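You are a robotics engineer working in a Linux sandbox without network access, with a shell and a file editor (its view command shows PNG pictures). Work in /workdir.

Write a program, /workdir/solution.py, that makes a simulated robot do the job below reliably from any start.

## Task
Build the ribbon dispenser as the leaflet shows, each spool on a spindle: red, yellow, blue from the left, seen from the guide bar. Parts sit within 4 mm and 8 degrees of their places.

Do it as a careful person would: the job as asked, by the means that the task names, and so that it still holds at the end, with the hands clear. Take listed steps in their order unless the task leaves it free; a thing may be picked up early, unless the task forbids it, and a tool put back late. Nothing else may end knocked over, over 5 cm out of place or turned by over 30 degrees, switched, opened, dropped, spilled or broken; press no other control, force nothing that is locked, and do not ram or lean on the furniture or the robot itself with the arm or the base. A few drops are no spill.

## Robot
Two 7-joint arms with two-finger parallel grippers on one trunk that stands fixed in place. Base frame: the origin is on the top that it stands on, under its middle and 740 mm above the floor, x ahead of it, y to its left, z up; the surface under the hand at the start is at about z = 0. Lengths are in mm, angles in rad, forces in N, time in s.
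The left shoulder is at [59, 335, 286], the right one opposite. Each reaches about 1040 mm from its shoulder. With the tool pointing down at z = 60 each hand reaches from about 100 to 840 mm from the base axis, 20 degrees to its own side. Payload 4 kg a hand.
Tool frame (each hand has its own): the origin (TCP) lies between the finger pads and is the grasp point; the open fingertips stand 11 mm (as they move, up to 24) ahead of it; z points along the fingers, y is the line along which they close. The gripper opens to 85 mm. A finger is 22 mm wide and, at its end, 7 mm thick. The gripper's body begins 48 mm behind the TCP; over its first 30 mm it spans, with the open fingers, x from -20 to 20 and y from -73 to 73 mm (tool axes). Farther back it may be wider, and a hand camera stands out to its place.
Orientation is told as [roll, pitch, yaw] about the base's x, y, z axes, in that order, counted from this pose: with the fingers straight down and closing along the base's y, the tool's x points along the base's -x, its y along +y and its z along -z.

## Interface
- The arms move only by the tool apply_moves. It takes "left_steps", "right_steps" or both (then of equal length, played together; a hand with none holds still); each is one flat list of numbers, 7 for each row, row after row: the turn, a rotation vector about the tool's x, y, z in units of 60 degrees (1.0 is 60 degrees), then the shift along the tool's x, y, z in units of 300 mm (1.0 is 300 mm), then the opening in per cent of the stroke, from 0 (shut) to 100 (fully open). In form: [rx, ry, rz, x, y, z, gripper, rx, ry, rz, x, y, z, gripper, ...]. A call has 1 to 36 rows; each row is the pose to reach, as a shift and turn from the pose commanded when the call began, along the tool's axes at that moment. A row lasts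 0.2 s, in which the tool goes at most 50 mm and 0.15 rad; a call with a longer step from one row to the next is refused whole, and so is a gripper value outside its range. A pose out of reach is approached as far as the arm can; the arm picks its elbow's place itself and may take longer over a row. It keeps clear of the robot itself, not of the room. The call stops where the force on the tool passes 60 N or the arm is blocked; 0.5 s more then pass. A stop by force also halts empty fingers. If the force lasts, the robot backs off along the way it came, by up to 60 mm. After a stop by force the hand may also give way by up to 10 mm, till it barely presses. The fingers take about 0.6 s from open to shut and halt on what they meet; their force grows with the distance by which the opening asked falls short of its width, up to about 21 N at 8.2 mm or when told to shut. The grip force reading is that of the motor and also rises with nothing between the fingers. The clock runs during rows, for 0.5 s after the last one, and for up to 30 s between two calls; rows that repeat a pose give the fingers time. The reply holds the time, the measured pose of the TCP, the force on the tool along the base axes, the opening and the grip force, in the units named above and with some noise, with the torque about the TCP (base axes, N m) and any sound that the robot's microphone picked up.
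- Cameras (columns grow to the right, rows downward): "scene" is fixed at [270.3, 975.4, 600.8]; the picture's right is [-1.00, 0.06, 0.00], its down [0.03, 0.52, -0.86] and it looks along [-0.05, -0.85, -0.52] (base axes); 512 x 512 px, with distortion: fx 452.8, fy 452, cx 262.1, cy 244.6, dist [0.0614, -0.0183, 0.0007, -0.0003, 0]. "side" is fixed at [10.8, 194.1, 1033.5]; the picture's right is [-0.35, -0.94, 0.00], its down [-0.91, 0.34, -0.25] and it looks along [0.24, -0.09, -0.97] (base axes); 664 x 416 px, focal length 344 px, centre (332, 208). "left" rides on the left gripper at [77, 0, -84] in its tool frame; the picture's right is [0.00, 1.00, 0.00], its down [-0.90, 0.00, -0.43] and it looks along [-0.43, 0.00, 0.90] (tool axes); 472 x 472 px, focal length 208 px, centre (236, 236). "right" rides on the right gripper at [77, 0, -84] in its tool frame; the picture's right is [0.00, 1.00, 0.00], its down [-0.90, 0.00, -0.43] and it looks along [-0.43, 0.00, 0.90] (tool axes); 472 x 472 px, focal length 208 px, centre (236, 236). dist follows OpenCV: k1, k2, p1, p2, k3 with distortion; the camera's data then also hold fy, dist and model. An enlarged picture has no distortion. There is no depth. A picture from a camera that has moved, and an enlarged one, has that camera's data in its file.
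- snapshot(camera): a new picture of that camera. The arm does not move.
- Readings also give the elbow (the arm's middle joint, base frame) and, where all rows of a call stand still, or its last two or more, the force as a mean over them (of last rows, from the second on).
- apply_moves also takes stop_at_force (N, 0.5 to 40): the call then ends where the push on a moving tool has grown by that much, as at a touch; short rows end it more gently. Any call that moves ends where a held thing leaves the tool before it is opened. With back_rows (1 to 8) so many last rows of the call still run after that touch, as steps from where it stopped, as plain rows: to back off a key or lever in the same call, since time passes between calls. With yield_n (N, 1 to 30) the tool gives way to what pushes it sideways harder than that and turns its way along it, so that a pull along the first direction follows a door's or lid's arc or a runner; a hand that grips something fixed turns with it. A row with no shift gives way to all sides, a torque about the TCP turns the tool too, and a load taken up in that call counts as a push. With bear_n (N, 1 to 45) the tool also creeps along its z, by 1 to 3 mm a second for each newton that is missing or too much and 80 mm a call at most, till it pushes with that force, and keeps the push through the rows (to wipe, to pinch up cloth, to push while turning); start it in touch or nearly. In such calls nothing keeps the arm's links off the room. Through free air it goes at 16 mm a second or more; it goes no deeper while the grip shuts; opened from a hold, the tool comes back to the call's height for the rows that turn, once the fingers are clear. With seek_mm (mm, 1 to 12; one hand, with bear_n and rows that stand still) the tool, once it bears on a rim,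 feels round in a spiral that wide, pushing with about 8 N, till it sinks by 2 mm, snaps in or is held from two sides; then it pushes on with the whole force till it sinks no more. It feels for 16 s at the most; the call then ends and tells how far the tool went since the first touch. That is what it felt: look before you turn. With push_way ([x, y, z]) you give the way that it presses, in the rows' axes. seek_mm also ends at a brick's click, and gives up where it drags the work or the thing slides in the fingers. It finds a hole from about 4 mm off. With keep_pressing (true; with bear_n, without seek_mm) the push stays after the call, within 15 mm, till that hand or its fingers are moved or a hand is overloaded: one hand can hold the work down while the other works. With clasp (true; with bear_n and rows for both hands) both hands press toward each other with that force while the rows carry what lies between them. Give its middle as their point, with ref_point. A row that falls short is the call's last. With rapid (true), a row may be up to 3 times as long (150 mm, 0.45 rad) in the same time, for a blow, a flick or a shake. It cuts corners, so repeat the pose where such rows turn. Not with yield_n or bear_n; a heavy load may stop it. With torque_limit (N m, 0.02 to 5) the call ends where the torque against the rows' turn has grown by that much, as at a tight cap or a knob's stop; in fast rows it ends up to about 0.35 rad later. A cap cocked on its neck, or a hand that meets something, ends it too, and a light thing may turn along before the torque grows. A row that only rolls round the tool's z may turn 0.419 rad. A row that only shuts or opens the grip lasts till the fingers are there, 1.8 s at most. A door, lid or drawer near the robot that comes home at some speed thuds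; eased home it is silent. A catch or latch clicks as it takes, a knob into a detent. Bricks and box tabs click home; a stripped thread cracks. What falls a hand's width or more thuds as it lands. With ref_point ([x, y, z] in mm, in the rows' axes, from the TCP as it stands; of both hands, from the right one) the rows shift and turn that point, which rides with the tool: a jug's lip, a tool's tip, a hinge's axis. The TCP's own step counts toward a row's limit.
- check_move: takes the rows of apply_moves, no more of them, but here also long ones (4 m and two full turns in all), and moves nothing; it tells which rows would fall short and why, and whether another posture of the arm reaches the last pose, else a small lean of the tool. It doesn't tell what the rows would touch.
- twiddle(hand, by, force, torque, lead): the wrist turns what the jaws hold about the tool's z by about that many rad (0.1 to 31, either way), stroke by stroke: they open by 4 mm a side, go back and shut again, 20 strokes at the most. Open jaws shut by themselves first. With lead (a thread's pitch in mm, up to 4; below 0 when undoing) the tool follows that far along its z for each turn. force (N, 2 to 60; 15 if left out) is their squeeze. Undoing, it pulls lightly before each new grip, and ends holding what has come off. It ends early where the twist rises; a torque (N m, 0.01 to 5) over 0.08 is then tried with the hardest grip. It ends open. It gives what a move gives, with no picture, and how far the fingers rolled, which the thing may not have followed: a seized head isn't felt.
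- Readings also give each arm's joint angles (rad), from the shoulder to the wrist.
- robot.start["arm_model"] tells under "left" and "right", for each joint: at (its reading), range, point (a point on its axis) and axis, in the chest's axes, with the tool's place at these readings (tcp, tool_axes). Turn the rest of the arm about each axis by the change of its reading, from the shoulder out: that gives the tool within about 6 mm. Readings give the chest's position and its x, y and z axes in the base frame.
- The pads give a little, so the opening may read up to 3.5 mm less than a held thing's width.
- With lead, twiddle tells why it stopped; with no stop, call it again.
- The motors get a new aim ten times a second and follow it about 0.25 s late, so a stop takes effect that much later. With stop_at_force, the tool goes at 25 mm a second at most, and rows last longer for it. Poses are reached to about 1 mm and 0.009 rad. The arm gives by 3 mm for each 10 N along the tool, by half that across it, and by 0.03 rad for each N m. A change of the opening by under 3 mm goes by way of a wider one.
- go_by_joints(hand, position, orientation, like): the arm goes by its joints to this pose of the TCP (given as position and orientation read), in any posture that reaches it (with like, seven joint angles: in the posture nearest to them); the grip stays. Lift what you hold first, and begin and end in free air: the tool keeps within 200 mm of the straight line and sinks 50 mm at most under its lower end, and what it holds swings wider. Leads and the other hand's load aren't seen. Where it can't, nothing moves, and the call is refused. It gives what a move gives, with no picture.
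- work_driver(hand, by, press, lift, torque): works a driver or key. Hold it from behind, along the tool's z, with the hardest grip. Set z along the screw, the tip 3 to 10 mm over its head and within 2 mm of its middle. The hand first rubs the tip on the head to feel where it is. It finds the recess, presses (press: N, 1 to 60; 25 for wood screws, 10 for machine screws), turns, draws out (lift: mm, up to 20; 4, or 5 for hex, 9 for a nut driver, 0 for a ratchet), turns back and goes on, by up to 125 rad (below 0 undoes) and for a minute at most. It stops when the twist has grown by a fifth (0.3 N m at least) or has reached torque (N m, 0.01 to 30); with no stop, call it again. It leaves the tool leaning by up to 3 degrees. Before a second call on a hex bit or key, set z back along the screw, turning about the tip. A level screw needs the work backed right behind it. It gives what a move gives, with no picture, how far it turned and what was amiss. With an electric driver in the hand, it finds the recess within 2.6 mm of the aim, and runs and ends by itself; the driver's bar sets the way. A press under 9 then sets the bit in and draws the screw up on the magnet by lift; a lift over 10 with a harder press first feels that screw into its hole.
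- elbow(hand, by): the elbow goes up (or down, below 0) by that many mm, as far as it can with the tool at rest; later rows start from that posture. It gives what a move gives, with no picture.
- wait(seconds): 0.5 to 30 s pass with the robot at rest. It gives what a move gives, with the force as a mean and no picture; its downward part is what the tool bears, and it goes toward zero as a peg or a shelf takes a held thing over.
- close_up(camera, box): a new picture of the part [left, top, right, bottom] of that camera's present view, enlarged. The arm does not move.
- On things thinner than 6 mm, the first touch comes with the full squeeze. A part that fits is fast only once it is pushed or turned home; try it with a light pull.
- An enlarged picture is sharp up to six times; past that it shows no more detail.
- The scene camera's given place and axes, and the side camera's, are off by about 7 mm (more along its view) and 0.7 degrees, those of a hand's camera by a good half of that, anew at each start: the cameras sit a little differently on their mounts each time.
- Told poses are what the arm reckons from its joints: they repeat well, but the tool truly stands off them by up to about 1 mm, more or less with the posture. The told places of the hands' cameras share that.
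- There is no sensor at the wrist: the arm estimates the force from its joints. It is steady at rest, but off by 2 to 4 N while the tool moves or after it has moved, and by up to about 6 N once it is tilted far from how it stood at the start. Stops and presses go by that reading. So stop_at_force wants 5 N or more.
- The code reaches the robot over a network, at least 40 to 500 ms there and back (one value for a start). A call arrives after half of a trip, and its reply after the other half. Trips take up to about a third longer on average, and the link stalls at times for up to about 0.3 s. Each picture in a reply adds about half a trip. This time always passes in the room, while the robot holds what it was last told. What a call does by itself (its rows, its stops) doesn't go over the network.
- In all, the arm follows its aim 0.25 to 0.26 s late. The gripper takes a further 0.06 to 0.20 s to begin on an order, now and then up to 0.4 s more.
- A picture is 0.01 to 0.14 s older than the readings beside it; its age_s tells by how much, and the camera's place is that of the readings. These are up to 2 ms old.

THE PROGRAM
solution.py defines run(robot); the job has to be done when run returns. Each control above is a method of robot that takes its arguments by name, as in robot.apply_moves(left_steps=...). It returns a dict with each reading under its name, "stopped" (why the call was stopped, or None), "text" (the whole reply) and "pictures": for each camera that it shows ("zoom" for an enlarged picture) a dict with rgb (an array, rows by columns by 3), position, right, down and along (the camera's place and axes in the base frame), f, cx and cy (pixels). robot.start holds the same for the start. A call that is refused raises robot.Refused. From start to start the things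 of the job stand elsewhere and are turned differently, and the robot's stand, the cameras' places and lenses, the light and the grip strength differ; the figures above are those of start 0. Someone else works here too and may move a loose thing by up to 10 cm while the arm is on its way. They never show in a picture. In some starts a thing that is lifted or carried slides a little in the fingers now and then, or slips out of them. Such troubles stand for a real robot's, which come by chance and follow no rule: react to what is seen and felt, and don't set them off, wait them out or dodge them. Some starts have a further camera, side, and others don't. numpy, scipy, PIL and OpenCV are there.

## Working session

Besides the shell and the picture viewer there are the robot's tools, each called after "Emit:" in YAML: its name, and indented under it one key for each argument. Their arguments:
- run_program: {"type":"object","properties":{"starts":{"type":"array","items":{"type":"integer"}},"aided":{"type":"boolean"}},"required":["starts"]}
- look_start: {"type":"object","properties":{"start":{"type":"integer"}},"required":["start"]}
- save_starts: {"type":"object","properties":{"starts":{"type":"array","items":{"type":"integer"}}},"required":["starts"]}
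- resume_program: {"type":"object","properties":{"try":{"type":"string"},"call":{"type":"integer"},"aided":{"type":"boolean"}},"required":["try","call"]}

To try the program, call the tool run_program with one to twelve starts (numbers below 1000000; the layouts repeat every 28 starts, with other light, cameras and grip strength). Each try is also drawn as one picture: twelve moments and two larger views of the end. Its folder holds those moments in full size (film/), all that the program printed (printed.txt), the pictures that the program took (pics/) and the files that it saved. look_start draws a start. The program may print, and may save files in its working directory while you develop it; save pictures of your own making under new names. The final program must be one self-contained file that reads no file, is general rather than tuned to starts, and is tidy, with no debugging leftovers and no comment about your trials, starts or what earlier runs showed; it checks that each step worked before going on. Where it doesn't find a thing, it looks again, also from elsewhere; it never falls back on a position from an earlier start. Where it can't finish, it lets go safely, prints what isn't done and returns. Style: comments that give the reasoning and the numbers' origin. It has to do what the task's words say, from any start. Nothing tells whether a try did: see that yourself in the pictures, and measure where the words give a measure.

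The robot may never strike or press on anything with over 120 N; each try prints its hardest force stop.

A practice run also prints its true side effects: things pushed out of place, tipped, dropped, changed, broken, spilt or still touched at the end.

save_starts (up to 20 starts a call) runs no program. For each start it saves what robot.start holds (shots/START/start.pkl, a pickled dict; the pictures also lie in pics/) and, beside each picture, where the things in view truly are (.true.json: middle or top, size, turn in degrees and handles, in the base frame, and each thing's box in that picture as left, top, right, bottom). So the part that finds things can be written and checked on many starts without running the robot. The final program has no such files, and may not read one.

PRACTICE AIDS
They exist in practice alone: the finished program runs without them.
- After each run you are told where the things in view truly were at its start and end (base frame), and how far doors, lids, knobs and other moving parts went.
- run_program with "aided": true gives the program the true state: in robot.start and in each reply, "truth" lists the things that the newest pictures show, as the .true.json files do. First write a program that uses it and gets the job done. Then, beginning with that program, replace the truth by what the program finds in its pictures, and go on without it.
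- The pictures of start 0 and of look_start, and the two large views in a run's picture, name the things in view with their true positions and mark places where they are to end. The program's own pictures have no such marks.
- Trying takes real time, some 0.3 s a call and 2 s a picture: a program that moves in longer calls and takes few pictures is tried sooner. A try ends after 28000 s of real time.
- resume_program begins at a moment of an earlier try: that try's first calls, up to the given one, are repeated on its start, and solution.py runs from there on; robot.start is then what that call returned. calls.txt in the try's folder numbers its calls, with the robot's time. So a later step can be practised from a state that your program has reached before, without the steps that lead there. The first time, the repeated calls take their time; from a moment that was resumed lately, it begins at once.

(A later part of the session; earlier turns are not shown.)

```bash
cd /workdir; cat src/30_view.py src/35_find.py
```

```text
# ----------------------------------------------------------------------------------------------
# Pictures, and fitting a shape's edges to them.
# ----------------------------------------------------------------------------------------------


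class View:
    """A picture with its camera. `blockers` are the fingers and their load, `balls` the arms."""

    def __init__(self, picture, camera=None, blockers=(), balls=np.zeros((0, 4))):
        self.rgb = np.ascontiguousarray(picture["rgb"])
        self.size = np.array(self.rgb.shape[1::-1])
        self.f = float(picture["f"])
        self.centre = np.array([picture["cx"], picture["cy"]], float) - 0.5
        axes = np.transpose([picture["right"], picture["down"], picture["along"]])
        self.told = frame(Rotation.from_matrix(axes).as_matrix(), picture["position"])
        self.camera = self.told if camera is None else camera
        self.blockers, self.balls = list(blockers), balls

    @property
    def eye(self):
        return self.camera[:3, 3]

    def depth(self, points):
        return (points - self.eye) @ self.camera[:3, 2]

    def scale(self, point):
        """Pixels for a mm at this point."""
        return self.f / max(self.depth(point), 30.0)

    def project(self, points):
        local = (points - self.eye) @ self.camera[:3, :3]
        return local[..., :2] / np.maximum(local[..., 2:], 1e-3) * self.f + self.centre

    def contains(self, pixels, margin=3):
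        return ((pixels >= margin) & (pixels <= self.size - 1 - margin)).all(-1)

    def cover(self, things, spare, counts=lambda tint: True):
        """Mask of the pixels that the things cover, grown by `spare` pixels."""
        mask = np.zeros(self.rgb.shape[:2], np.uint8)
        for thing in things:
            for corners in itertools.compress(thing.shape.pieces, map(counts, thing.shape.tints)):
                corners = apply(thing.pose, corners)
                corners = corners[self.depth(corners) > 5]
                if len(corners) > 2:
                    pixels = np.clip(self.project(corners), -2e4, 2e4).round().astype(np.int32)
                    cv2.fillConvexPoly(mask, cv2.convexHull(pixels), 1)
        return cv2.dilate(mask, np.ones((2 * spare + 1,) * 2, np.uint8)) > 0

    def handled(self):
        """Mask of the pixels that the fingers and their load cover, with 1.5 mm to spare."""
        return self.cover(self.blockers, int(self.f / 120 * 1.5))

    def blocked(self):
        """Mask of the pixels in which any part of the robot may show."""
        mask = (self.handled | self.cover([MAST], 2)).astype(np.uint8)
        for ball in self.balls:
            away = np.linalg.norm(ball[:3] - self.eye)
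            if self.depth(ball[:3]) > ball[3]:
                axis = (ball[:3] - self.eye) / away
                u = unit(np.cross(axis, self.camera[:3, 0] + 0.1))
                angle = np.arange(12)[:, None] * np.pi / 6
                rim = ball[:3] + 1.12 * ball[3] * (np.cos(angle) * u + np.sin(angle) * np.cross(axis, u))
                cv2.fillConvexPoly(mask, np.clip(self.project(rim), -2e4, 2e4).astype(np.int32), 1)
        return mask > 0

    def behind_robot(self, points):
        """Which of the points have the mast or an arm before them."""
        rays, centres = points - self.eye, self.balls[:, :3] - self.eye
        share = np.clip(rays @ centres.T / (rays ** 2).sum(1, keepdims=True), 0, 1)
        passing = np.linalg.norm(share[..., None] * rays[:, None] - centres, axis=2)
        return (passing < 1.05 * self.balls[:, 3]).any(1) | MAST.hides(points, self.eye, -2)

    def open_at(self, points):
        """Pixels of the points, and which of them are in the picture and clear of the robot."""
        pixels = self.project(points)
        seen = self.contains(pixels)
        column, row = pixels[seen].round().astype(int).T
        hidden, doubtful = self.handled[row, column], self.blocked[row, column]
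        hidden[doubtful] |= self.behind_robot(points[seen][doubtful])
        seen[seen] = ~hidden
        return pixels, seen

    def smooth(self):
        """A root evens out the contrast between dark wood and bright plastic."""
        return cv2.GaussianBlur(np.sqrt(self.rgb.astype(np.float32) + 12) * 20, (0, 0), 0.8)

    def grain(self):
        """The slope that the picture's grain alone gives."""
        return float(np.median(np.linalg.norm(np.diff(self.smooth[::4], axis=1), axis=2)))


def lookup(image, pixels):
    """The image's values at fractional pixels of any array shape."""
    flat = pixels.reshape(-1, 2).astype(np.float32)
    padded = np.resize(flat, (len(flat) // 1024 + 1, 1024, 2))
    values = cv2.remap(image, padded, None, cv2.INTER_LINEAR, borderMode=cv2.BORDER_REPLICATE)
    return values.reshape(-1, *image.shape[2:])[:len(flat)].reshape(pixels.shape[:-1] + image.shape[2:])


class Traces:
    """A shape's visible edge points in one view, with the picture's slope across each of them."""

    STEP = 0.5      # pixels between the samples across an edge

    def __init__(self, view, shape, pose, others, reach, spacing=4.0):
        middle = apply(pose, shape.middle)
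        scale = view.scale(middle)
        eye = apply(inverse(pose), view.eye)
        local, along = shape.edge_points(eye, max(spacing / scale, shape.radius / 60))
        points = apply(pose, local)
        pixels, keep = view.open_at(points)
        tangent = view.project(apply(pose, local + 0.1 * along)) - pixels
        keep &= np.linalg.norm(tangent, axis=1) > 0.025 * scale     # not seen end-on
        keep[keep] = ~shape.hides(local[keep], eye)
        for other in others:
            if keep.any():
                keep[keep] = ~other.hides(points[keep], view.eye)
        self.view, self.local, self.pixels = view, local[keep], pixels[keep]
        tangent = unit(tangent[keep])
        self.normal = tangent[:, ::-1] * (1, -1)
        self.offsets = np.arange(-np.ceil(reach) - 1, np.ceil(reach) + 1.1, self.STEP)
        across = self.pixels[:, None] + self.offsets[:, None] * self.normal[:, None]
        profile = sum(lookup(view.smooth, across + k * tangent[:, None]) for k in (-1.5, 0, 1.5)) / 3
        self.slope = np.linalg.norm(profile[:, 2:] - profile[:, :-2], axis=2)
        self.offsets = self.offsets[1:-1]
        self.faint = 0.7 + 1.3 * view.grain
        # Two edges within 3 pixels blur into one line that lies on neither.
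        self.lone = np.ones(len(self.local), bool)
        a, b = cKDTree(self.pixels).query_pairs(spacing, output_type="ndarray").T
        gap = np.abs(((self.pixels[a] - self.pixels[b]) * self.normal[a]).sum(1))
        crowded = (gap > 0.6) & (gap < 3)
        self.lone[a[crowded]] = self.lone[b[crowded]] = False

    def rates(self, pose):
        """Pixels across the edge for each unit of the six parts of a twist of the pose."""
        view, points = self.view, apply(pose, self.local)
        ray = (view.project(points) - view.centre) / view.f
        pull = np.c_[self.normal, -(self.normal * ray).sum(1)] * (view.f / view.depth(points))[:, None]
        pull = pull @ view.camera[:3, :3].T
        return np.c_[pull, np.cross(points - pose[:3, 3], pull)]

    def moved(self, pose):
        """How far across its edge each point lies at another pose, in pixels."""
        return ((self.view.project(apply(pose, self.local)) - self.pixels) * self.normal).sum(1)

    def peaks(self):
        """Where the slope peaks, to a fraction of a pixel, and how clearly (0 to 1)."""
        left, mid, right = self.slope[:, :-2], self.slope[:, 1:-1], self.slope[:, 2:]
        is_peak = (mid >= left) & (mid > right) & (mid > self.faint)
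        # A sharpened picture has faint echoes beside each strong edge.
        is_peak &= mid > 0.3 * maximum_filter1d(mid, 13, axis=1)
        place = self.offsets[1:-1] + self.STEP / 2 * (left - right) / np.minimum(left - 2 * mid + right, -1e-6)
        return place, is_peak * np.minimum(mid / (4 * self.faint), 1.0)

    def misses(self, pose, tolerance):
        """For each point the way to the likeliest edge in the picture, and that edge's weight."""
        place, clarity = self.peaks
        miss = place - self.moved(pose)[:, None]
        weight = clarity * np.maximum(1 - (miss / tolerance) ** 2, 0) ** 2
        rows, best = np.arange(len(miss)), weight.argmax(1)
        return miss[rows, best], weight[rows, best]


Fit = collections.namedtuple("Fit", "pose support count variance")


def best_nudge(traces, pose, freedom, steps=9):
    """Try a grid over the twists (rows of `freedom`); the one that lays most points on edges wins."""
    grid = np.array(list(itertools.product(np.linspace(-1, 1, steps), repeat=len(freedom))))
    twists, score = grid @ freedom, -0.02 * (grid ** 2).sum(1)
    count = sum(len(trace.local) for trace in traces)
    for trace in traces:
        rates = trace.rates(pose)
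        blur = np.abs(rates @ freedom.T).mean() / (steps - 1) / trace.STEP
        _, clarity = trace.peaks
        near = gaussian_filter1d(clarity, 1.5 + blur, axis=1) * (1.5 + blur) * 2.5
        index = ((twists @ rates.T - trace.offsets[1]) / trace.STEP).round().astype(int)
        index = np.clip(index, 0, near.shape[1] - 1)
        score += np.minimum(near, 1)[np.arange(len(rates)), index].sum(1) / count
    return nudged(pose, twists[score.argmax()])


def fit_edges(shape, pose, views, doubt, others=(), search=None):
    """Fit the pose to the pictures' edges.

    doubt: how far the pose may be off, as the standard deviations of the six parts of a twist, or
    as six twists in rows. search: up to four twists over which a grid is tried first.
    The fit's support is the share of the visible edge points that lie on an edge in the pictures,
    its variance the covariance of the twist by which it may still be off.
    """
    doubt = np.diag(doubt) if np.ndim(doubt) == 1 else doubt
    stiffness = np.linalg.inv(doubt.T @ doubt)
    start = pose

    def traces_at(reach_mm, least_pixels, spacing=4.0):
        middle = apply(pose, shape.middle)
        found = [Traces(view, shape, pose, others, reach_mm * view.scale(middle) + least_pixels, spacing)
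                 for view in views if view.depth(middle) > 40]
        return [trace for trace in found if len(trace.local) > 3]

    if search is not None:
        for share in (1.0, 0.35):
            freedom = np.array(search) * share
            reach = np.linalg.norm(freedom[:, :3].sum(0)) + shape.radius * np.linalg.norm(freedom[:, 3:])
            traces = traces_at(reach, 3, 6.0)
            if traces:
                pose = best_nudge(traces, pose, freedom, 11 if len(freedom) < 4 else 7)
    for tolerance_mm, least_pixels in ((1.2, 2.5), (0.5, 2.0), (0.1, 1.5)):
        traces = traces_at(tolerance_mm, least_pixels + 1)
        if not traces:
            return Fit(start, 0.0, 0, doubt.T @ doubt)
        for _ in range(4):
            # A line's points share their errors, so each counts as if it were off by a pixel.
            normal, pull = stiffness.copy(), stiffness @ twist_between(pose, start)
            for trace in traces:
                tolerance = tolerance_mm * trace.view.scale(pose[:3, 3]) + least_pixels
                miss, weight = trace.misses(pose, tolerance)
                weight = weight * np.where(trace.lone, 1.0, 0.15)
                rates = trace.rates(pose)
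                normal += rates.T @ (rates * weight[:, None])
                pull += rates.T @ (weight * miss)
            pose = nudged(pose, np.linalg.solve(normal, pull))
    on_edge = np.concatenate([trace.misses(pose, 2.0)[1] > 0.15 for trace in traces])
    return Fit(pose, on_edge.mean(), len(on_edge), np.linalg.inv(normal))


# ----------------------------------------------------------------------------------------------
# Finding things: sort the pixels by colour, let all pictures vote on which places in space hold
# that colour, slide the shape over the votes, and let its edges confirm the best places.
# ----------------------------------------------------------------------------------------------

# Warmth (log red over blue) and greenness, counted from the table's colour in the same picture,
# which takes the camera's colour cast out. Paler tones are what blur makes of a narrow ribbon.
HUES = [("table", 0.0, 0.0), ("white", 0.27, -0.01), ("walnut", 0.57, -0.09), ("beech", 0.58, 0.0),
        ("brass", 0.85, 0.11), ("yellow", 1.1, 0.22), ("red", 1.1, -0.47), ("red", 0.8, -0.3),
        ("blue", -0.4, -0.01)]
ALIKE = {"brass": ("brass", "yellow", "beech"), "yellow": ("yellow", "brass"), "steel": ("white",),
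         "print": [name for name, _, _ in HUES[1:]]}
CELL = 4.0
TABLE = ((-160.0, -760.0), (800.0, 760.0))      # as far as the hands reach
ROOM = ((-300.0, -1000.0), (1100.0, 1000.0))    # where the leaflet may stand
UNFENCED = np.array([[0.0, 0.0, -1e4]])         # a fence is lines (a, b, c); inside, a x + b y + c < 0
LEAST_MERIT = 0.9       # of votes (1.5 at best) and edges (1 at best) together


@functools.lru_cache(maxsize=32)
def hue_names(view):
    """For each pixel of a whole view, the name of the nearest of the HUES."""
    blurred = cv2.GaussianBlur(view.rgb.astype(np.float32), (0, 0), 0.7)
    red, green, blue = np.log(blurred + 4).transpose(2, 0, 1)
    warmth, greenness = red - blue - 0.2 * green, green - (red + blue) / 2      # shade is bluer
    # The table is the coldest of the large surfaces.
    table = ~view.blocked & (warmth < np.percentile(warmth[~view.blocked], 12) + 0.06)
    warmth, greenness = warmth - np.median(warmth[table]), greenness - np.median(greenness[table])
    nearest = np.argmin([(warmth - w) ** 2 + (3 * (greenness - g)) ** 2 for _, w, g in HUES], axis=0)
    return np.array([name for name, _, _ in HUES])[nearest]


def hues_of(tint):
    return set(ALIKE.get(tint, [tint]))


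def votes(view, wanted, known):
    """Two pictures: each pixel's vote for or against the wanted hues, and the weight of its voice.

    A known thing may stand before what is sought, so its pixels speak only softly against it,
    and not at all where they have the same colour.
    """
    names = hue_names(view)
    like, table = np.isin(names, list(wanted)), names == "table"
    covered = view.cover(known, 1) & ~table
    voice = np.where(covered & ~like, 0.2, 1.0) * ~view.blocked
    voice[view.cover(known, 2, lambda tint: hues_of(tint) & wanted) & ~table] = 0
    voice[[0, -1]] = voice[:, [0, -1]] = 0
    return np.dstack([voice * (1.0 * like - (table | (covered & ~like))), voice]).astype(np.float32)


class Poll:
    """What the pictures think of points in space: from -1 (empty) to 1 (of the colour)."""

    def __init__(self, views, colour, known):
        self.ballots = [(view, votes(view, hues_of(colour), known)) for view in views]

    def __call__(self, points):
        # A near view, which shows more detail, has the louder voice.
        tally = sum(lookup(ballot, view.project(points)) * np.minimum(
            view.f / np.linalg.norm(points - view.eye, axis=-1, keepdims=True), 1.0) ** 2
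            for view, ballot in self.ballots)
        return (tally[..., 0] / (tally[..., 1] + 0.05)).astype(np.float32)


def layers(shape, stance):
    """Heights at which a shape that rests in this stance is compared with the votes."""
    heights = apply(stance, shape.corners)[:, 2]
    low, high = heights.min(), min(heights.max(), 130.0)
    count = 2 if high - low < 25 else 4
    return low + (high - low) * (np.arange(count) + 0.5) / count


def stencil(shape, stance, height, cell):
    """The shape's cut at this height counts for, a halo round the cut counts against."""
    reach = int(shape.radius * 1.1 / cell) + 5
    steps = np.arange(-reach, reach + 1) * cell
    points = np.stack(np.meshgrid(steps, steps, [height]), -1)[:, :, 0]
    distance = shape.distance(apply(inverse(stance), points))
    inside, halo = distance < 0.5, (distance > 1.5 * cell) & (distance < 3.6 * cell)
    return (inside / max(inside.sum(), 1) - 0.5 * halo / halo.sum()).astype(np.float32)


def likely_poses(shape, stance, poll, fence):
    """(score, pose) for the best places and headings of the shape in this stance; 1.5 is perfect."""
    cell, area = (2.5 * CELL, ROOM) if shape is LEAFLET else (CELL, TABLE)
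    xs, ys = (np.arange(low, high, cell) for low, high in zip(*area))
    headings = np.arange(0, 360, 360 / np.clip(round(shape.radius / cell / 2) * 8, 24, 72))
    scores = np.zeros((len(headings), len(ys), len(xs)), np.float32)
    heights = layers(shape, stance)
    for height in heights:
        opinion = poll(np.stack(np.meshgrid(xs, ys, [height]), -1)[:, :, 0])
        pattern = stencil(shape, stance, height, cell)
        middle = (len(pattern) // 2,) * 2
        for score, degrees in zip(scores, headings):
            turned = cv2.warpAffine(pattern, cv2.getRotationMatrix2D(middle, -degrees, 1), pattern.shape)
            score += cv2.filter2D(opinion, -1, turned, borderType=cv2.BORDER_CONSTANT) / len(heights)
    peaks = np.argwhere((scores == maximum_filter(scores, (5, 7, 7), mode="wrap")) & (scores > 0.3))
    found = [(scores[k, j, i], on_table(xs[i], ys[j], headings[k] * DEG) @ stance) for k, j, i in peaks
             if (fence @ (xs[i], ys[j], 1)).max() < -15]       # the table's edge looks like a thin part
    found = sorted(found, key=lambda entry: -entry[0])[:6]
    if shape is LEAFLET:        # it faces the robot; the votes hardly tell how far back it stands
        found = [entry for entry in found if entry[1][:2, 1] @ entry[1][:2, 3] > 0][:2]
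        return [(score, pose @ shift(y=back) @ turn(z=yaw)) for score, pose in found
                for back in (0, 20, 40, 60) for yaw in (-0.04, 0.04)]
    if found and shape in SPOOLS.values():      # a blob of ribbon hardly tells which way it faces
        score, pose = found[0]
        return found[:2] + [(score, pose @ turn(*stance[2, :3] * k * np.pi / 8)) for k in range(1, 8)]
    return found


def slide_twists(reach, angle):
    """Twists along the table and about the vertical, for the grid search of fit_edges."""
    return [(reach, 0, 0, 0, 0, 0), (0, reach, 0, 0, 0, 0), (0, 0, 0, 0, 0, angle)]


def find(shape, stances, views, known, seeds=(), fence=UNFENCED):
    """Fits of the shape on the table or at the seeds, the likeliest first."""
    poll = Poll(views, shape.colour, known)
    likely = [entry for stance in stances for entry in likely_poses(shape.core, stance, poll, fence)]
    likely += [(poll(apply(pose, shape.core.filling)).mean() + 0.5, pose) for pose in seeds]
    reach, found = 7.0 + shape.radius / 20, []
    for score, pose in likely:
        fit = fit_edges(shape, pose, views, (reach, reach, 0.5, 0.005, 0.005, 0.15), known,
                        slide_twists(reach, min(0.25, 1.3 * reach / shape.radius)))
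        # The support of a few edge points says little.
        found.append((score + fit.support * fit.count / (fit.count + shape.radius / 3), fit))
        note_find(score, fit)
    return [fit for merit, fit in sorted(found, key=lambda entry: -entry[0]) if merit > LEAST_MERIT]


def sum_within(row_sums, pixels):
    """For each set of pixels, the picture's sum over their convex outline, by Green's theorem."""
    angle = np.arange(16) * np.pi / 8
    rim = np.take_along_axis(pixels, (pixels @ [np.cos(angle), np.sin(angle)]).argmax(1)[..., None], 1)
    sides = np.roll(rim, -1, 1) - rim
    samples = rim[:, :, None] + sides[:, :, None] * np.linspace(0.06, 0.94, 8)[:, None]
    return (lookup(row_sums, samples).mean(2) * sides[..., 1]).sum(1)


def leaning_poses(shape, point, views, known, count=60, brood=30):
    """Poses near the point, turned anyhow, whose outlines cover most of the shape's colours.

    The best of many random poses are improved side by side, in ever smaller random steps.
    """
    hues = set().union(*map(hues_of, shape.tints))
    row_sums = [np.cumsum(votes(view, hues, known)[..., 0], axis=1) for view in views]
    outline = shape.pieces[0] if shape is BAR else shape.corners[ConvexHull(shape.corners).vertices]
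    random = np.random.default_rng(len(known) + round(abs(point[0]) * 100))

    def rated(rotations, middles):
        corners = (outline - shape.middle) @ rotations.transpose(0, 2, 1)
        middles[:, 2] = np.maximum(middles[:, 2], -corners[..., 2].min(1))      # not through the table
        return sum(sum_within(sums, view.project(corners + middles[:, None]))
                   for view, sums in zip(views, row_sums))

    size = 2 * count * brood
    rotations = Rotation.from_quat(random.normal(size=(size, 4))).as_matrix()
    middles = np.c_[random.normal(point[:2], 10, (size, 2)), random.uniform(0, 100, size)]
    best = np.argsort(-rated(rotations, middles))[:count]
    for spread in np.geomspace(1, 0.1, 12):
        steps = random.normal(size=(count * brood, 6)) * (5, 5, 12, 0.25, 0.25, 0.25) * spread
        steps[::brood] = 0
        parents = np.repeat(best, brood)
        rotations = Rotation.from_rotvec(steps[:, 3:]).as_matrix() @ rotations[parents]
        middles = middles[parents] + steps[:, :3]
        scores = rated(rotations, middles)
        best = scores.reshape(count, brood).argmax(1) + np.arange(count) * brood
    poses = []
    for index in best[np.argsort(-scores[best])]:
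        pose = frame(rotations[index], middles[index]) @ shift(*-shape.middle)
        if not any(looks_alike(shape, pose, other, 3) for other in poses):
            poses.append(pose)
    return poses[:20]
```

```bash
cd /workdir; cat src/40_arm.py src/50_hand.py; cat dev/env.py
```

```text
# ----------------------------------------------------------------------------------------------
# Arms: kinematics from robot.start["arm_model"], and balls round the links for collisions.
# ----------------------------------------------------------------------------------------------

TOOL_DOWN = frame(np.diag([-1.0, 1.0, -1.0]))       # the orientation that reads [0, 0, 0]
SWIVELS = np.array([0, 15, -15, 30, -30, 50, -50]) * DEG    # of the elbow, from straight up


def balls_along(start, end, radius):
    count = int(np.linalg.norm(np.subtract(end, start)) / radius) + 2
    return np.c_[np.linspace(start, end, count), np.full(count, radius)]


# In the tool frame: the hand camera, the box opposite it, the wrist's own sensor, the wrist.
HAND_BALLS = np.vstack([[(84, 0, -95, 22), (58, 0, -108, 12), (-43, 0, -90, 22), (-43, 0, -106, 22)],
                        balls_along((66, -30, -150), (66, 30, -150), 23),
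                        balls_along((0, 0, -120), (0, 0, -270), 41)])
# The fingers at any opening, as the other hand has to reckon with them.
FINGER_BALLS = np.vstack([balls_along((0, -50, -60), (0, 50, -60), 34), balls_along((0, -40, -5), (0, 40, -5), 34)])


def about(axis, angles):
    """Rotation matrices about one axis, or one axis for each angle."""
    return Rotation.from_rotvec(np.asarray(angles)[:, None] * axis).as_matrix()


def zyz_angles(rotations):
    """Angles about z, y, z; of the two solutions, the one with the smaller first angle."""
    first = np.arctan2(rotations[:, 1, 2], rotations[:, 0, 2])
    second = np.arccos(np.clip(rotations[:, 2, 2], -1, 1))
    third = np.arctan2(rotations[:, 2, 1], -rotations[:, 2, 0])
    flip = np.abs(first) > np.pi / 2
    return wrapped(first + flip * np.pi), np.where(flip, -second, second), wrapped(third + flip * np.pi)


def wrapped(angle):
    return (angle + np.pi) % (2 * np.pi) - np.pi


class Arm:
    """With all joints at zero the arm stands upright, its joints about z, y, z, y, z, y, z."""

    def __init__(self, model, chest):
        undo, self.points, self.axes = chest, [], []
        for axis, point, angle in zip(model["axis"], model["point"], model["at"]):
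            axis, point = unit(np.array(axis, float)), np.array(point, float)
            self.points.append(apply(undo, point))
            self.axes.append(undo[:3, :3] @ axis)
            undo = undo @ shift(*point) @ turn(*(-angle * axis)) @ shift(*-point)
        tool_axes = Rotation.from_matrix(np.array(model["tool_axes"]).T).as_matrix()
        self.home = undo @ frame(tool_axes, model["tcp"])
        self.low, self.high = np.array(model["range"]).T
        self.signs = np.sign([axis[2 - k % 2] for k, axis in enumerate(self.axes)])
        x, y = self.points[0][:2]
        self.shoulder, elbow, wrist = (np.array([x, y, self.points[k][2]]) for k in (1, 3, 5))
        self.upper, self.fore = elbow[2] - self.shoulder[2], wrist[2] - elbow[2]
        self.hand = self.home[2, 3] - wrist[2]
        side = np.array([0, 20.0, 0])
        groups = [(1, balls_along((x, y, 30), self.shoulder - 60 * UP, 47)),
                  (1, balls_along(self.shoulder - side, self.shoulder + side, 50)),
                  (3, balls_along(self.shoulder + 70 * UP, elbow - 70 * UP, 50)),
                  (4, balls_along(elbow - side, elbow + side, 51)),
                  (5, balls_along(elbow + 70 * UP, wrist - 55 * UP, 44)),
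                  (6, balls_along(wrist - 0.7 * side, wrist + 0.7 * side, 41)),
                  (7, np.c_[apply(self.home, HAND_BALLS[:, :3]), HAND_BALLS[:, 3]])]
        self.link_of = np.concatenate([np.full(len(balls), link) for link, balls in groups])
        balls = np.vstack([balls for _, balls in groups])
        self.centres, self.radii = balls[:, :3], balls[:, 3]
        self.column = np.vstack([groups[0][1], np.r_[self.shoulder, 70]])      # at any heading

    def links(self, postures):
        """For each posture, how the fixed foot and the seven links have moved from zero."""
        moved = [np.tile(np.eye(4), (len(postures), 1, 1))]
        for axis, point, angles in zip(self.axes, self.points, np.transpose(postures)):
            joint = moved[0].copy()
            joint[:, :3, :3] = about(axis, angles)
            joint[:, :3, 3] = point - joint[:, :3, :3] @ point
            moved.append(moved[-1] @ joint)
        return np.stack(moved, 1)

    def tools(self, postures):
        return self.links(postures)[:, 7] @ self.home

    def balls(self, postures):
        moved = self.links(postures)[:, self.link_of]
        return np.einsum("pbij,bj->pbi", moved[..., :3, :3], self.centres) + moved[..., :3, 3]

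    def within(self, posture):
        return bool(np.all((posture > self.low + 0.02) & (posture < self.high - 0.02)))

    def solve(self, poses, swivels):
        """Postures for the poses, and their least room to a joint's end (below 0: out of reach).

        The closed form takes the joint axes to meet. They miss by some mm, so the wrist's aim is
        corrected by what the first answer falls short.
        """
        y_axis = np.array([0.0, 1.0, 0.0])
        aim = poses[:, :3, 3] - self.hand * poses[:, :3, 2] - self.shoulder
        for _ in range(2):
            span = np.linalg.norm(aim, axis=1)
            cosine = (span ** 2 - self.upper ** 2 - self.fore ** 2) / (2 * self.upper * self.fore)
            bend = np.arccos(np.clip(cosine, -1, 1))
            lift = np.arccos(aim[:, 2] / span) - np.arctan2(self.fore * np.sin(bend),
                                                            self.upper + self.fore * np.cos(bend))
            azimuth = np.arctan2(aim[:, 1], aim[:, 0])
            facing = about(UP, azimuth)
            upper = about(unit(aim), swivels) @ facing @ about(y_axis, lift)
            first, second, third = zyz_angles(facing.transpose(0, 2, 1) @ upper)
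            rest = (upper @ about(y_axis, bend)).transpose(0, 2, 1) @ poses[:, :3, :3] @ self.home[:3, :3].T
            postures = np.c_[wrapped(azimuth + first), second, third, bend,
                             np.transpose(zyz_angles(rest))] * self.signs
            aim = aim + poses[:, :3, 3] - self.tools(postures)[:, :3, 3]
        room = np.minimum(postures - self.low, self.high - postures)
        room[:, 3] = np.minimum(room[:, 3] * 3, bend - 0.3)     # a nearly straight arm tracks badly
        room[:, 6] -= 0.25      # near its end the robot spares this joint by swinging the elbow
        return postures, room.min(1)


# ----------------------------------------------------------------------------------------------
# One hand: its moves, its grip and its camera.
# ----------------------------------------------------------------------------------------------

ROW_SHIFT, ROW_TURN, MOST_ROWS = 45.0, 0.14, 36      # a little under what a row may take
SHARPEST_BOX = 472 / 6                                # an enlargement is sharp up to six times


class Trouble(Exception):
    """A step did not go as planned; the job looks round again and goes on from what it sees."""


class Hopeless(Exception):
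    """The job cannot be finished."""


class Hand:
    def __init__(self, robot, side):
        self.robot, self.side, self.other = robot, side, None
        start = robot.start
        chest = frame(np.transpose(start["chest axes"]), start["chest position"])
        self.arm = Arm(start["arm_model"][side], chest)
        self.read(start)
        self.aim, self.opening = self.pose, min(STROKE, self.width)
        self.mount = inverse(self.pose) @ View(start["pictures"][side]).told
        self.load, self.grasp = None, None      # what it holds, as a Thing in the tool frame, and how
        self.setbacks = 0       # how often this load has failed to get to its place
        self.park = self.posture
        self.failures = collections.Counter()       # how often each grasp has come to grief
        self.refused = []       # the two postures of each leg that go_by_joints would not go
        self.way_out = []       # poses that lead from between the things to free air, last first

    def read(self, reply):
        side = self.side
        rotation = Rotation.from_euler("xyz", reply[side + "_orientation"]).as_matrix()
        self.pose = frame(rotation, reply[side + "_position"]) @ TOOL_DOWN
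        self.posture = np.array(reply[side + "_joint angles"], float)
        self.width = float(reply[side + "_width"])
        self.force = np.array(reply.get(side + "_mean force", reply[side + "_contact_force"]), float)  #dev

    def dropped(self):
        return self.load is not None and self.width < self.grasp.width / 2

    def take_reply(self, reply, aim):
        """Returns why the move did not end well, or None."""
        self.read(reply)
        why = reply["stopped"]
        if not why and "out of reach" in reply["text"] and apart(self.pose, aim)[0] > 3:
            why = "out of reach"
        self.aim = self.pose if why else aim
        return f"the {self.load.name} has left the fingers" if self.dropped() else why

    def rows_to(self, poses, opening):
        """The flat list that apply_moves takes: steps from the present aim, along the tool's axes."""
        back, rows = inverse(self.aim), []
        for pose in poses:
            step = back @ pose
            rows += [*rotation_vector(step) / (60 * DEG), *step[:3, 3] / 300, 100 * opening / STROKE]
        return [float(number) for number in rows]

    def follow(self, poses, opening=None, **options):
        """Play one row for each pose. Returns why it was stopped, or None."""
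        self.opening = self.opening if opening is None else float(np.clip(opening, 0, STROKE))
        for first in range(0, len(poses), MOST_ROWS):
            part = poses[first:first + MOST_ROWS]
            steps = {self.side + "_steps": self.rows_to(part, self.opening)}
            if why := self.take_reply(self.robot.apply_moves(**steps, **options), part[-1]):
                return why
        return None

    def move(self, goal, step=ROW_SHIFT, opening=None, rest=0, **options):
        """Go straight to the goal, and rest there for so many rows."""
        twist = twist_between(self.aim, goal)
        count = int(max(np.linalg.norm(twist[:3]) / step, np.linalg.norm(twist[3:]) / ROW_TURN)) + 1
        poses = [nudged(self.aim, twist * (k + 1) / count) for k in range(count)]
        return self.follow(poses + [goal] * rest, opening, **options)

    def grip(self, opening):
        return self.follow([self.aim] * 2, opening)

    def swing(self, posture):
        """Go by the joints: rows that turn far let the elbow wander. Returns why it failed, or None."""
        pose = self.arm.tools(posture[None])[0]
        angles = Rotation.from_matrix((pose @ TOOL_DOWN)[:3, :3]).as_euler("xyz")
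        try:
            reply = self.robot.go_by_joints(hand=self.side, position=pose[:3, 3].tolist(),
                                            orientation=angles.tolist(), like=posture.tolist())
        except self.robot.Refused as refusal:
            self.refused.append(np.r_[self.posture, posture])
            return f"refused: {refusal}"
        return self.take_reply(reply, pose)

    def balls(self, posture=None):
        posture = self.posture if posture is None else posture
        fingers = apply(self.arm.tools(posture[None])[0], FINGER_BALLS[:, :3])
        return np.vstack([np.c_[self.arm.balls(posture[None])[0], self.arm.radii],
                          np.c_[fingers, FINGER_BALLS[:, 3]]])

    def hanging_posture(self, radius, height, azimuth=0.0, wrist=0.0):
        """The posture with the tool straight down, this far from the column."""
        x, y = self.arm.shoulder[:2] + radius * np.array([np.cos(azimuth), np.sin(azimuth)])
        pose = shift(x, y, height) @ turn(z=azimuth + np.pi) @ TOOL_DOWN
        return np.r_[self.arm.solve(pose[None], np.zeros(1))[0][0, :6], wrist]

    def parked(self):
        return np.abs(self.posture - self.park)[:6].max() < 0.25

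    def held(self):
        """The load where it is now: a list of one Thing, or of none."""
        if self.load is None:
            return []
        return [Thing(self.load.name, self.load.shape, self.pose @ self.load.pose)]

    def bore_slope(self, postures):
        """The most that a held spool with a spindle in it slopes in these postures."""
        if self.load is None or not self.load.riders:
            return 0.0
        return np.abs((self.arm.tools(postures) @ self.load.pose)[:, 2, 0]).max()

    def give_up_load(self):
        """Hand the load back, with its pose in the base frame again."""
        part, self.load = self.load, None
        part.move_to(self.pose @ part.pose)
        return part

    def view_of(self, picture, blockers=()):
        fingers = Thing("fingers", hand_shape(round(min(self.width, STROKE))), self.pose)
        balls = np.vstack([self.balls()[np.flatnonzero(self.arm.link_of < 7)], self.other.balls()])
        view = View(picture, self.pose @ self.mount, [fingers, *blockers], balls)
        view.hand, view.tool = self, self.pose
        return view

    def look(self, points=None, at_load=False):
        """A picture: the whole view, or enlarged to what shows these points."""
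        blockers = [] if at_load else self.held()
        if points is None:
            return self.view_of(self.robot.snapshot(camera=self.side)["pictures"][self.side], blockers)
        whole = View(self.robot.start["pictures"][self.side], self.pose @ self.mount)
        pixels = np.clip(whole.project(np.array(points)), 0, whole.size)
        low, high = pixels.min(0), pixels.max(0)
        half = np.clip((high - low).max() + 12, SHARPEST_BOX, whole.size.min()) / 2
        middle = np.clip((low + high) / 2, half, whole.size - half)
        box = [round(float(value)) for value in (*(middle - half), *(middle + half))]
        return self.view_of(self.robot.close_up(camera=self.side, box=box)["pictures"]["zoom"], blockers)

    def calibrate(self, views, thing, reach):
        """Find how the camera truly sits on the hand, from its pictures of one thing on the table.

        With the right mount, pictures from all sides agree on where the thing is; now they may
        differ by `reach` mm. The thing's pose is corrected too. If too few pictures show it well,
        nothing changes.
        """
        sightings = []
        for view in views:
            view.camera = view.tool @ self.mount
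            fit = fit_edges(thing.shape, thing.pose, [view], (reach, reach, reach, 0.04, 0.04, 0.08),
                            search=slide_twists(reach, reach / 230))
            fit = fit_edges(thing.shape, fit.pose, [view], (8, 8, 8, 0.04, 0.04, 0.04))
            if fit.support > 0.78:
                wander = np.diag([0.2, 0.2, 0.2, 0.001, 0.001, 0.001]) ** 2     # of the arm's own reading
                weights = np.linalg.cholesky(np.linalg.inv(fit.variance + wander)).T
                sightings.append((view.tool, inverse(view.camera) @ fit.pose, weights))
        if len(sightings) < 3:
            note("calibrate FAILED", self.side)
            return

        def unpack(numbers):
            return (self.mount @ nudged(np.eye(4), numbers[:6]),
                    on_table(*numbers[6:]))

        def misfit(numbers):
            mount, pose = unpack(numbers)
            return np.concatenate([numbers[:6] / (5, 5, 7, 0.008, 0.008, 0.008)] + [    # the stated play
                weights @ twist_between(pose, tool @ mount @ seen) for tool, seen, weights in sightings])

        guess = np.r_[np.zeros(6), thing.pose[:2, 3], heading(thing.pose)]
        solved = least_squares(misfit, guess, loss="soft_l1", x_scale="jac")
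        note("calibrate", self.side, len(sightings), solved.x[:3], solved.x[3:6] * 1e3, np.abs(solved.fun).max())
        self.mount, thing.pose = unpack(solved.x)
import sys,glob,pickle,time
sys.path.insert(0,'/workdir/dev')
for _f in sorted(glob.glob('/workdir/src/*.py')): exec(compile(open(_f).read(),_f,'exec'))
_JOB=[None]; VERBOSE[0]=True
from truth import truth
from mont import mont
np.set_printoptions(precision=2,suppress=True,linewidth=170)
def true_things(layout):
    out=[]
    for t in truth(layout%28):
        n=t['name']; x,y,z=t['centre']; a=t['yaw']*DEG
        if n=='dispenser base': out.append(Thing('base',BASE,on_table(x,y,a)))
        elif n=='dispenser cheek': out.append(Thing('cheek',CHEEK,on_table(x,y,a)))
        elif n=='spool spindle': out.append(Thing('spindle',SPINDLE,on_table(x,y,a+np.pi/2,z)))
        elif n.endswith('ribbon spool'): c=n.split()[0]; out.append(Thing(c+' spool',SPOOLS[c],on_table(x,y,a+np.pi/2,z)))
        elif n=='guide bar': out.append(Thing('bar',BAR,on_table(x,y,a,z)))
        elif n=='spindle rest': out.append(Thing(n,SPINDLE_REST,on_table(x,y,a)))
        elif n=='spool rest': out.append(Thing(n,SPOOL_REST,on_table(x,y,a)))
        elif n=='leaflet': out.append(Thing(n,LEAFLET,on_table(x,y,a)))
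        else:
            s=Shape('other'); a_,b_,c_=t['size']; s.box((-a_/2,-b_/2,0),(a_/2,b_/2,c_)); out.append(Thing(n,s,on_table(x,y,a)))
    return out
class FakeRobot:
    class Refused(Exception): pass
    def __init__(s,start): s.start=start
def load_log(run): return pickle.load(open(sorted(glob.glob(f'/workdir/runs/{run}*/log.pkl'),key=len)[0],'rb'))
def replay(log):
    """yields (index, hand or None, view)"""
    r=FakeRobot(log[0][2]); H={s:Hand(r,s) for s in('left','right')}
    H['left'].other,H['right'].other=H['right'],H['left']
    out=[]
    for i,(m,k,rep) in enumerate(log):
        if 'left_position' in rep:
            for h in H.values(): h.read(rep)
        for n,p in rep.get('pictures',{}).items():
            cam=k.get('camera',n)
            if cam in H: v=H[cam].view_of(p); v.side=cam; v.tool=H[cam].pose; v.posture=H[cam].posture; v.width=H[cam].width
            else: v=View(p,balls=np.vstack([H["left"].balls(),H["right"].balls()])); v.side=cam
            v.index=i; out.append(v)
    return H,out
def draw(view,things,scale=2,colour=(0,255,0),crop=None):
    im=cv2.resize(np.ascontiguousarray(view.rgb[:,:,::-1]),None,fx=scale,fy=scale,interpolation=cv2.INTER_CUBIC)
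    for t in things:
        if view.depth(t.middle)<20: continue
        eye=apply(inverse(t.pose),view.eye)
        loc,_=t.shape.edge_points(eye,max(0.5,2.5/view.scale(t.middle)))
        k=~t.shape.hides(loc,eye); P=apply(t.pose,loc[k])
        for o in things:
            if o is not t and len(P): P=P[~o.hides(P,view.eye)]
        px,s=view.open_at(P)
        for u,v in (px[s]+0.5)*scale-0.5: im[int(round(v)),int(round(u))]=colour
    if crop is not None:
        px=(view.project(crop)+.5)*scale; lo=np.clip(px.min(0)-10,0,None).astype(int); hi=(px.max(0)+10).astype(int); im=im[lo[1]:hi[1],lo[0]:hi[0]]
    return im
def plan_view(things,title='',extra=(),k=0.55):
    im=np.full((int(800*k),int(1300*k),3),255,np.uint8)
    P=lambda p:np.stack([(650-p[...,1])*k,(700-p[...,0])*k],-1).round().astype(np.int32)
    col={'red spool':(0,0,255),'yellow spool':(0,200,200),'blue spool':(255,0,0),'base':(30,60,120),'bar':(0,140,180)}
    for y in(330,-330):
        c=tuple(int(v) for v in P(np.array([60,y,0]))); cv2.circle(im,c,int(46*k),(120,120,120),-1); cv2.circle(im,c,int(242*k),(200,200,200),1)
    things=[MAST]+list(things)
    for i,t in enumerate(things):
        for c in t.shape.pieces: cv2.polylines(im,[cv2.convexHull(P(apply(t.pose,c)))],True,col.get(t.name,(0,0,0)),1)
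        if t.name=='cheek': cv2.circle(im,tuple(int(v) for v in P(apply(t.pose,(0,-42,0)))),3,(0,160,0),-1); cv2.putText(im,str([u for u in things if u.name=='cheek'].index(t)),tuple(int(v)+6 for v in P(t.pose[:3,3])),0,0.4,(0,0,200),1)
    cv2.putText(im,title,(5,20),0,0.7,(0,0,0),2); return im
SHAPES={'base':BASE,'cheek':CHEEK,'spindle':SPINDLE,'bar':BAR,'leaflet':LEAFLET,'spool rest':SPOOL_REST,'spindle rest':SPINDLE_REST,**{c+' spool':s for c,s in SPOOLS.items()}}
def load_run(run):
    log=load_log(run); st=pickle.load(open(sorted(glob.glob(f'/workdir/runs/{run}*/state.pkl'),key=len)[0],'rb'))
    H,views=replay(log); views=[v for v in views if v.side in H]
    for v in views: v.camera=v.tool@st['mounts'][v.side]
    return log,st,H,views,[Thing(n,SHAPES[n],p) for n,p in st['things'] if n in SHAPES]
def builder_from(run):
    log,st,H,views,things=load_run(run)
    b=Builder(FakeRobot(log[0][2]))
    for h in b.hands: h.mount=st['mounts'][h.side]; h.park=st['parks'][h.side]; h.posture=h.park
    b.scene.fence=st['fence']; b.scene.things=things; b.base=b.named('base')[0]
    return b
```

```bash
cd /workdir; cat dev/notes.sh; ls runs/018_start9 runs/018_start9/pics | head -30; bash dev/notes.sh 018_start9 'leg\|measure\|find\|load free' 170 | tail -130
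```

```text
#!/bin/bash
grep -v "^\[[0-9]*\] \(leg\|park\|${2:-zzz}\)" /workdir/runs/$1/notes.txt | sed 's/  */ /g; s/\[ /[/g' | cut -c1-${3:-220}
runs/018_start9:
calls.txt
film
film.png
log.pkl
notes.txt
pics
printed.txt
solution.py
state.pkl

runs/018_start9/pics:
000_left.json
000_left.png
000_right.json
000_right.png
000_scene.json
000_scene.png
000_side.json
000_side.png
003_left.json
003_left.png
006_left.json
006_left.png
009_left.json
009_left.png
012_right.json
012_right.png
015_right.json
015_right.png
[182] stick 0.96 104 -1.23 [0.42, 0.96, 0.95, 0.45, 0.46, 0.46, 0.42, 0.35, 0.33]
[184] lower None [0.16 -0.33 -0.58] [0.2 0.2 0.1]
[189] seated red spool 0.84 393 [-0.65 -0.72 0.05 5.39 -6.01 1.84]
[189] take spindle left 0.01 0.02 0.
[196] width 11.7 [0.06 0.03 -0.49 0. 0. 0. ]
[201] load spindle 0.95 218 [0.19 -0.04 0.53 -0.47 -7.38 10.21]
[204] load spindle 0.97 145 [-0.01 -0.02 -0.06 -0.03 -1.68 0.09]
[208] thread 30.84 0. [30.84 0.17 -0.45] [-0.51 -0.11 0.58]
[210] thread 21.69 0.35 [21.69 0.31 -0.65] [-1.13 -0.34 -0.49]
[212] thread 14.41 2.07 [14.41 -0.23 -0.59] [-0.66 -1.15 0.83]
[214] thread 12.42 2.28 [12.42 -0.1 -0.59] [-0.73 -0.25 -0.74]
[220] stick 0.96 97 -0.29 [0.59, 0.96, 0.47, 0.26, 0.31, 0.5, 0.51, 0.55, 0.17]
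[222] take yellow spool left 0.42 0.14 0.
[228] stick 0.98 96 -0.38 [0.54, 0.98, 0.45, 0.4, 0.26, 0.23, 0.28, 0.36, 0.38]
[230] width 55.1 [-0.41 0.05 -0.32 -0. -0. -0. ]
[235] load yellow spool 0.96 654 [0.14 -0.72 0.27 -1.23 0.52 0.38]
[238] load yellow spool 0.95 651 [0.01 -0.01 -0.01 -0.01 0.25 0.04]
[240] stick 0.97 102 -0.27 [0.33, 0.97, 0.34, 0.41, 0.41, 0.46, 0.35, 0.34, 0.32]
[242] lower None [-0.03 -0.09 -0.55] [-0.5 0.7 -0.1]
[247] seated yellow spool 0.83 331 [-0.04 0.36 -0.05 3.05 -3.4 1.4 ]
[247] take spindle left 0.7 0.02 0.
[254] width 11.7 [-0.29 0.11 0.26 0. 0. -0. ]
[260] load spindle 0.87 218 [-0.44 -0.43 0.39 -0.82 -13.64 6.09]
[264] load spindle 0.87 76 [-2.72 0.61 5.83 -0.33 -160.45 6.82]
[264] TROUBLE the spindle has slid in the fingers
[269] load spindle 0.86 228 [2.62 -0.57 -5.47 0.05 160.6 -2.8 ]
[269] TROUBLE the spindle has slid in the fingers
[276] review spool rest 0.94 841
[276] review base 0.93 750
[276] review blue spool 0.96 355
[276] review red spool 0.91 175
[276] review yellow spool 0.92 102
[280] load spindle 0.89 116 [-0.08 -0.14 -0.03 0.03 -7.11 -3.48]
[284] load spindle 0.81 94 [-3.57 0.58 6.25 -0.32 -120.34 7.08]
[284] TROUBLE the spindle has slid in the fingers
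[292] review spool rest 0.93 839
[292] review base 0.93 742
[292] review blue spool 0.97 349
[292] review red spool 0.91 172
[292] review yellow spool 0.89 97
[293] load spindle 0.93 228 [3.72 -0.5 -6.53 0.18 125.45 -6.78]
[293] set down spindle True [326.18 -43.43 20.33] 1.08
[295] load spindle 0.82 218 [0.24 -0.01 -0.54 0.01 6.98 -0.5 ]
[302] take spindle left 0.71 0.35 0.
[309] width 11.7 [0.3 0.06 -0.05 0. 0. -0. ]
[314] load spindle 0.89 217 [-0.44 -0.3 1.02 -0.79 -15.43 8.31]
[318] load spindle 0.82 91 [-3.71 0.59 6.82 -0.27 -122.09 7.27]
[318] TROUBLE the spindle has slid in the fingers
[323] load spindle 0.88 230 [3.63 -0.63 -6.49 0.18 125.1 0.53]
[323] TROUBLE the spindle has slid in the fingers
[330] review spool rest 0.93 837
[330] review base 0.91 752
[330] review blue spool 0.96 349
[330] review red spool 0.9 175
[330] review yellow spool 0.87 102
[333] load spindle 0.81 215 [-0.15 -0.14 0.38 -0.04 -1.9 -2.6 ]
[337] load spindle 0.93 81 [0.25 0.04 0.1 0.05 -66.08 1.53]
[337] TROUBLE the spindle has slid in the fingers
[345] review spool rest 0.93 839
[345] review base 0.92 744
[345] review blue spool 0.96 352
[345] review red spool 0.91 175
[345] review yellow spool 0.89 103
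[346] load spindle 0.96 221 [-0.05 0.03 -0.8 0.19 62. -4.46]
[346] set down spindle True [326.18 -43.43 20.33] 0.87
[348] load spindle 0.8 221 [0.2 -0.01 -0.4 0.06 8.12 -2.13]
[355] take spindle left 0.7 0.03 0.
[362] width 11.7 [-0.57 0.28 -0.27 0. -0. -0. ]
[367] load spindle 0.85 221 [-0.28 0.02 1.68 0.15 -10.4 -2.97]
[371] load spindle 0.69 95 [-3.37 0.59 5.83 0.69 -165.1 4.54]
[371] TROUBLE the spindle has slid in the fingers
[376] load spindle 0.89 231 [3.36 -0.49 -5.81 0.14 162.47 -4.46]
[376] TROUBLE the spindle has slid in the fingers
[383] review spool rest 0.95 839
[383] review base 0.92 744
[383] review blue spool 0.97 352
[383] review red spool 0.91 176
[383] review yellow spool 0.92 103
[386] load spindle 0.82 222 [-0.07 -0.03 0.13 -0.08 0.73 1.17]
[390] load spindle 0.79 111 [-4.4 0.54 5.83 -0.28 -37.43 4.36]
[390] TROUBLE the spindle has slid in the fingers
[398] review spool rest 0.95 842
[398] review base 0.93 731
[398] review blue spool 0.93 350
[398] review red spool 0.9 171
[398] review yellow spool 0.92 97
[399] load spindle 0.94 230 [4.62 -0.4 -6.43 0.12 37.53 -5.89]
[399] set down spindle True [326.18 -43.43 20.33] 0.61
[401] load spindle 0.8 224 [0.26 0.04 -0.61 0.06 7.3 -0.49]
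[408] take spindle left 0.7 0.14 0.
[415] width 11.7 [-0.1 -0.09 -0.08 -0. -0. 0. ]
[420] load spindle 0.92 218 [-0.31 -0.27 1.01 -0.36 -4.42 0.46]
[424] load spindle 0.8 80 [-3.43 0.62 7.52 -0.21 -233.39 9.41]
[424] TROUBLE the spindle has slid in the fingers
[428] load spindle 0.94 119 [3.21 -0.67 -7.13 1.22 226.12 -6.99]
[428] set down spindle True [326.18 -43.43 20.33] 0.91
[430] load spindle 0.82 221 [0.43 0.13 -0.88 0.16 13.23 -1.53]
[437] take spindle left 0.7 0.15 0.
[444] width 11.7 [0.21 0.19 -0.56 0. -0. 0. ]
[449] load spindle 0.83 217 [-0.21 -0.3 1.06 -0.73 -4.19 8.78]
[452] load spindle 0.81 149 [0. 0.07 -0.06 0.06 0.32 0.56]
[456] thread 30.64 0.09 [-30.64 -0.55 -0.29] [0.74 2.16 -1. ]
[458] thread 21.34 -0.02 [-21.33 -0.29 -0.66] [0.6 1.09 -1.53]
[460] thread 12.45 -0. [-12.46 -0.04 0.02] [-0.94 2.11 -1.16]
[466] stick 0.94 90 -0.74 [0.6, 0.94, 0.62, 0.38, 0.47, 0.37, 0.47, 0.48, 0.29]
[468] take blue spool left 1.75 20. 0.6
[474] stick 0.93 95 -1.3 [0.56, 0.93, 0.93, 0.5, 0.35, 0.3, 0.24, 0.36, 0.47]
[476] width 55.1 [-0.41 0.11 0.29 -0. -0. 0. ]
[481] load blue spool 0.96 735 [0.05 -0.77 0.54 0.3 0.42 -0.76]
[484] load blue spool 0.97 736 [0.01 -0.01 -0.01 0.01 0.27 0.02]
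[486] stick 0.97 103 -1.36 [0.45, 0.97, 0.97, 0.39, 0.47, 0.49, 0.37, 0.35, 0.38]
[488] lower None [-0.15 -0.18 -0.77] [0.6 1.4 0.4]
[493] seated blue spool 0.82 262 [-0.41 0.02 0.03 4.46 -4.97 -0.43]
[493] take bar right 1.31 0.44 0.5
[502] width 8.1 [-0.4 -0.28 -0.51 0. -0. -0. ]
[507] load bar 0.9 194 [-0.55 0.65 2.69 -1.88 -88.19 1.89]
[507] TROUBLE the bar has slid in the fingers
[511] load bar 0.92 187 [-0.07 -0.03 0.45 -0.09 -5.69 0.42]
[514] load bar 0.88 188 [-0.01 0.02 -0.01 -0.02 0.22 -0.1 ]
[517] lower None [-0.24 0.63 0.26] [0.9 -2. 1.4]
[522] seated bar 0.86 245 [0.34 -0.57 -0.02 17.08 11.15 -0.68]
[532] inspect base 0.92 2389
[532] inspect cheek 0.92 524 [-0.18 0.16 0.19 4.4 4.93 -2.48]
[532] inspect cheek 0.84 455 [-0.08 0.23 0.15 5.84 -2.31 0.84]
[532] inspect cheek 0.92 447 [-0.07 0.09 0.06 1.22 1.24 0.92]
[532] inspect cheek 0.93 491 [0.29 0.65 0.44 8.05 -3.87 5.81]
[532] inspect red spool 0.95 755 [-1.33 -1.17 -0.85 -5.84 6.6 -4.87]
[532] inspect yellow spool 0.9 686 [-0.63 0.05 -0.61 -0.44 0.51 -1.28]
[532] inspect blue spool 0.93 791 [-0.47 0.2 -0.59 9.3 -10.38 3.11]
[532] inspect bar 0.79 701 [0.72 0.08 1.53 -20.02 -8.62 2.66]
```

```bash
cd /workdir; cat /tmp/show.py; bash dev/notes.sh 018_start9 'leg\|find' 170 | sed -n '/^\[258\]/,/^\[269\]/p;/^\[49[3-9]\]/,$p' | head -60; python3 /tmp/show.py 018_start9:259,263,268,506,510,513,521,525,528,531
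```

```text
exec(open('/workdir/dev/env.py').read())
import sys
ims=[]
for a in sys.argv[1:]:
    run,idx=a.split(':'); idx=list(map(int,idx.split(',')))
    log=load_log(run); H,views=replay(log)
    for v in views:
        if v.index+1 in idx and v.side in H:
            im=cv2.resize(np.ascontiguousarray(v.rgb[:,:,::-1]),(500,500),interpolation=cv2.INTER_CUBIC); cv2.putText(im,f'{run} {v.index+1}',(5,18),0,0.55,(0,255,255),1); ims.append(im)
while len(ims)%3 and len(ims)>3: ims.append(np.zeros_like(ims[0]))
cv2.imwrite('/tmp/v.png',np.vstack([np.hstack(ims[k:k+3]) for k in range(0,len(ims),3)]))
[493] measure base 0.94 1196 [-0.08 -0.08 -0.02 0.45 -0.09 -1.17]
[493] seated blue spool 0.82 262 [-0.41 0.02 0.03 4.46 -4.97 -0.43]
[493] take bar right 1.31 0.44 0.5
[498] measure bar 0.87 408 [-0.04 -5.92 -0.31 -0.28 0.73 -4.03]
[500] measure bar 0.84 318 [-0.02 0.21 -0. 0.36 -0.04 3.67]
[502] width 8.1 [-0.4 -0.28 -0.51 0. -0. -0. ]
[507] load free bar 0.77 0.9 194 [-0.55 0.65 2.69 -1.88 -88.19 1.89]
[507] load bar 0.9 194 [-0.55 0.65 2.69 -1.88 -88.19 1.89]
[507] TROUBLE the bar has slid in the fingers
[511] load free bar 0.92 0.9 186 [-0.13 -0.17 -1.91 -2.02 26.9 -2.18]
[511] load bar 0.92 187 [-0.07 -0.03 0.45 -0.09 -5.69 0.42]
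[512] measure base 0.9 574 [0.06 0.66 0.06 1.11 1.26 1.86]
[514] load free bar 0.88 0.84 186 [-0.04 0.17 -1.22 -1.99 17.37 -0.15]
[514] load bar 0.88 188 [-0.01 0.02 -0.01 -0.02 0.22 -0.1 ]
[515] measure base 0.89 420 [-0.5 -0.19 -0.34 -1.15 1.71 -1.98]
[517] lower None [-0.24 0.63 0.26] [0.9 -2. 1.4]
[522] measure base 0.91 873 [0.22 -0.05 0.46 -2.1 -3.14 0.09]
[522] seated bar 0.86 245 [0.34 -0.57 -0.02 17.08 11.15 -0.68]
[532] inspect base 0.92 2389
[532] inspect cheek 0.92 524 [-0.18 0.16 0.19 4.4 4.93 -2.48]
[532] inspect cheek 0.84 455 [-0.08 0.23 0.15 5.84 -2.31 0.84]
[532] inspect cheek 0.92 447 [-0.07 0.09 0.06 1.22 1.24 0.92]
[532] inspect cheek 0.93 491 [0.29 0.65 0.44 8.05 -3.87 5.81]
[532] inspect red spool 0.95 755 [-1.33 -1.17 -0.85 -5.84 6.6 -4.87]
[532] inspect yellow spool 0.9 686 [-0.63 0.05 -0.61 -0.44 0.51 -1.28]
[532] inspect blue spool 0.93 791 [-0.47 0.2 -0.59 9.3 -10.38 3.11]
[532] inspect bar 0.79 701 [0.72 0.08 1.53 -20.02 -8.62 2.66]
```

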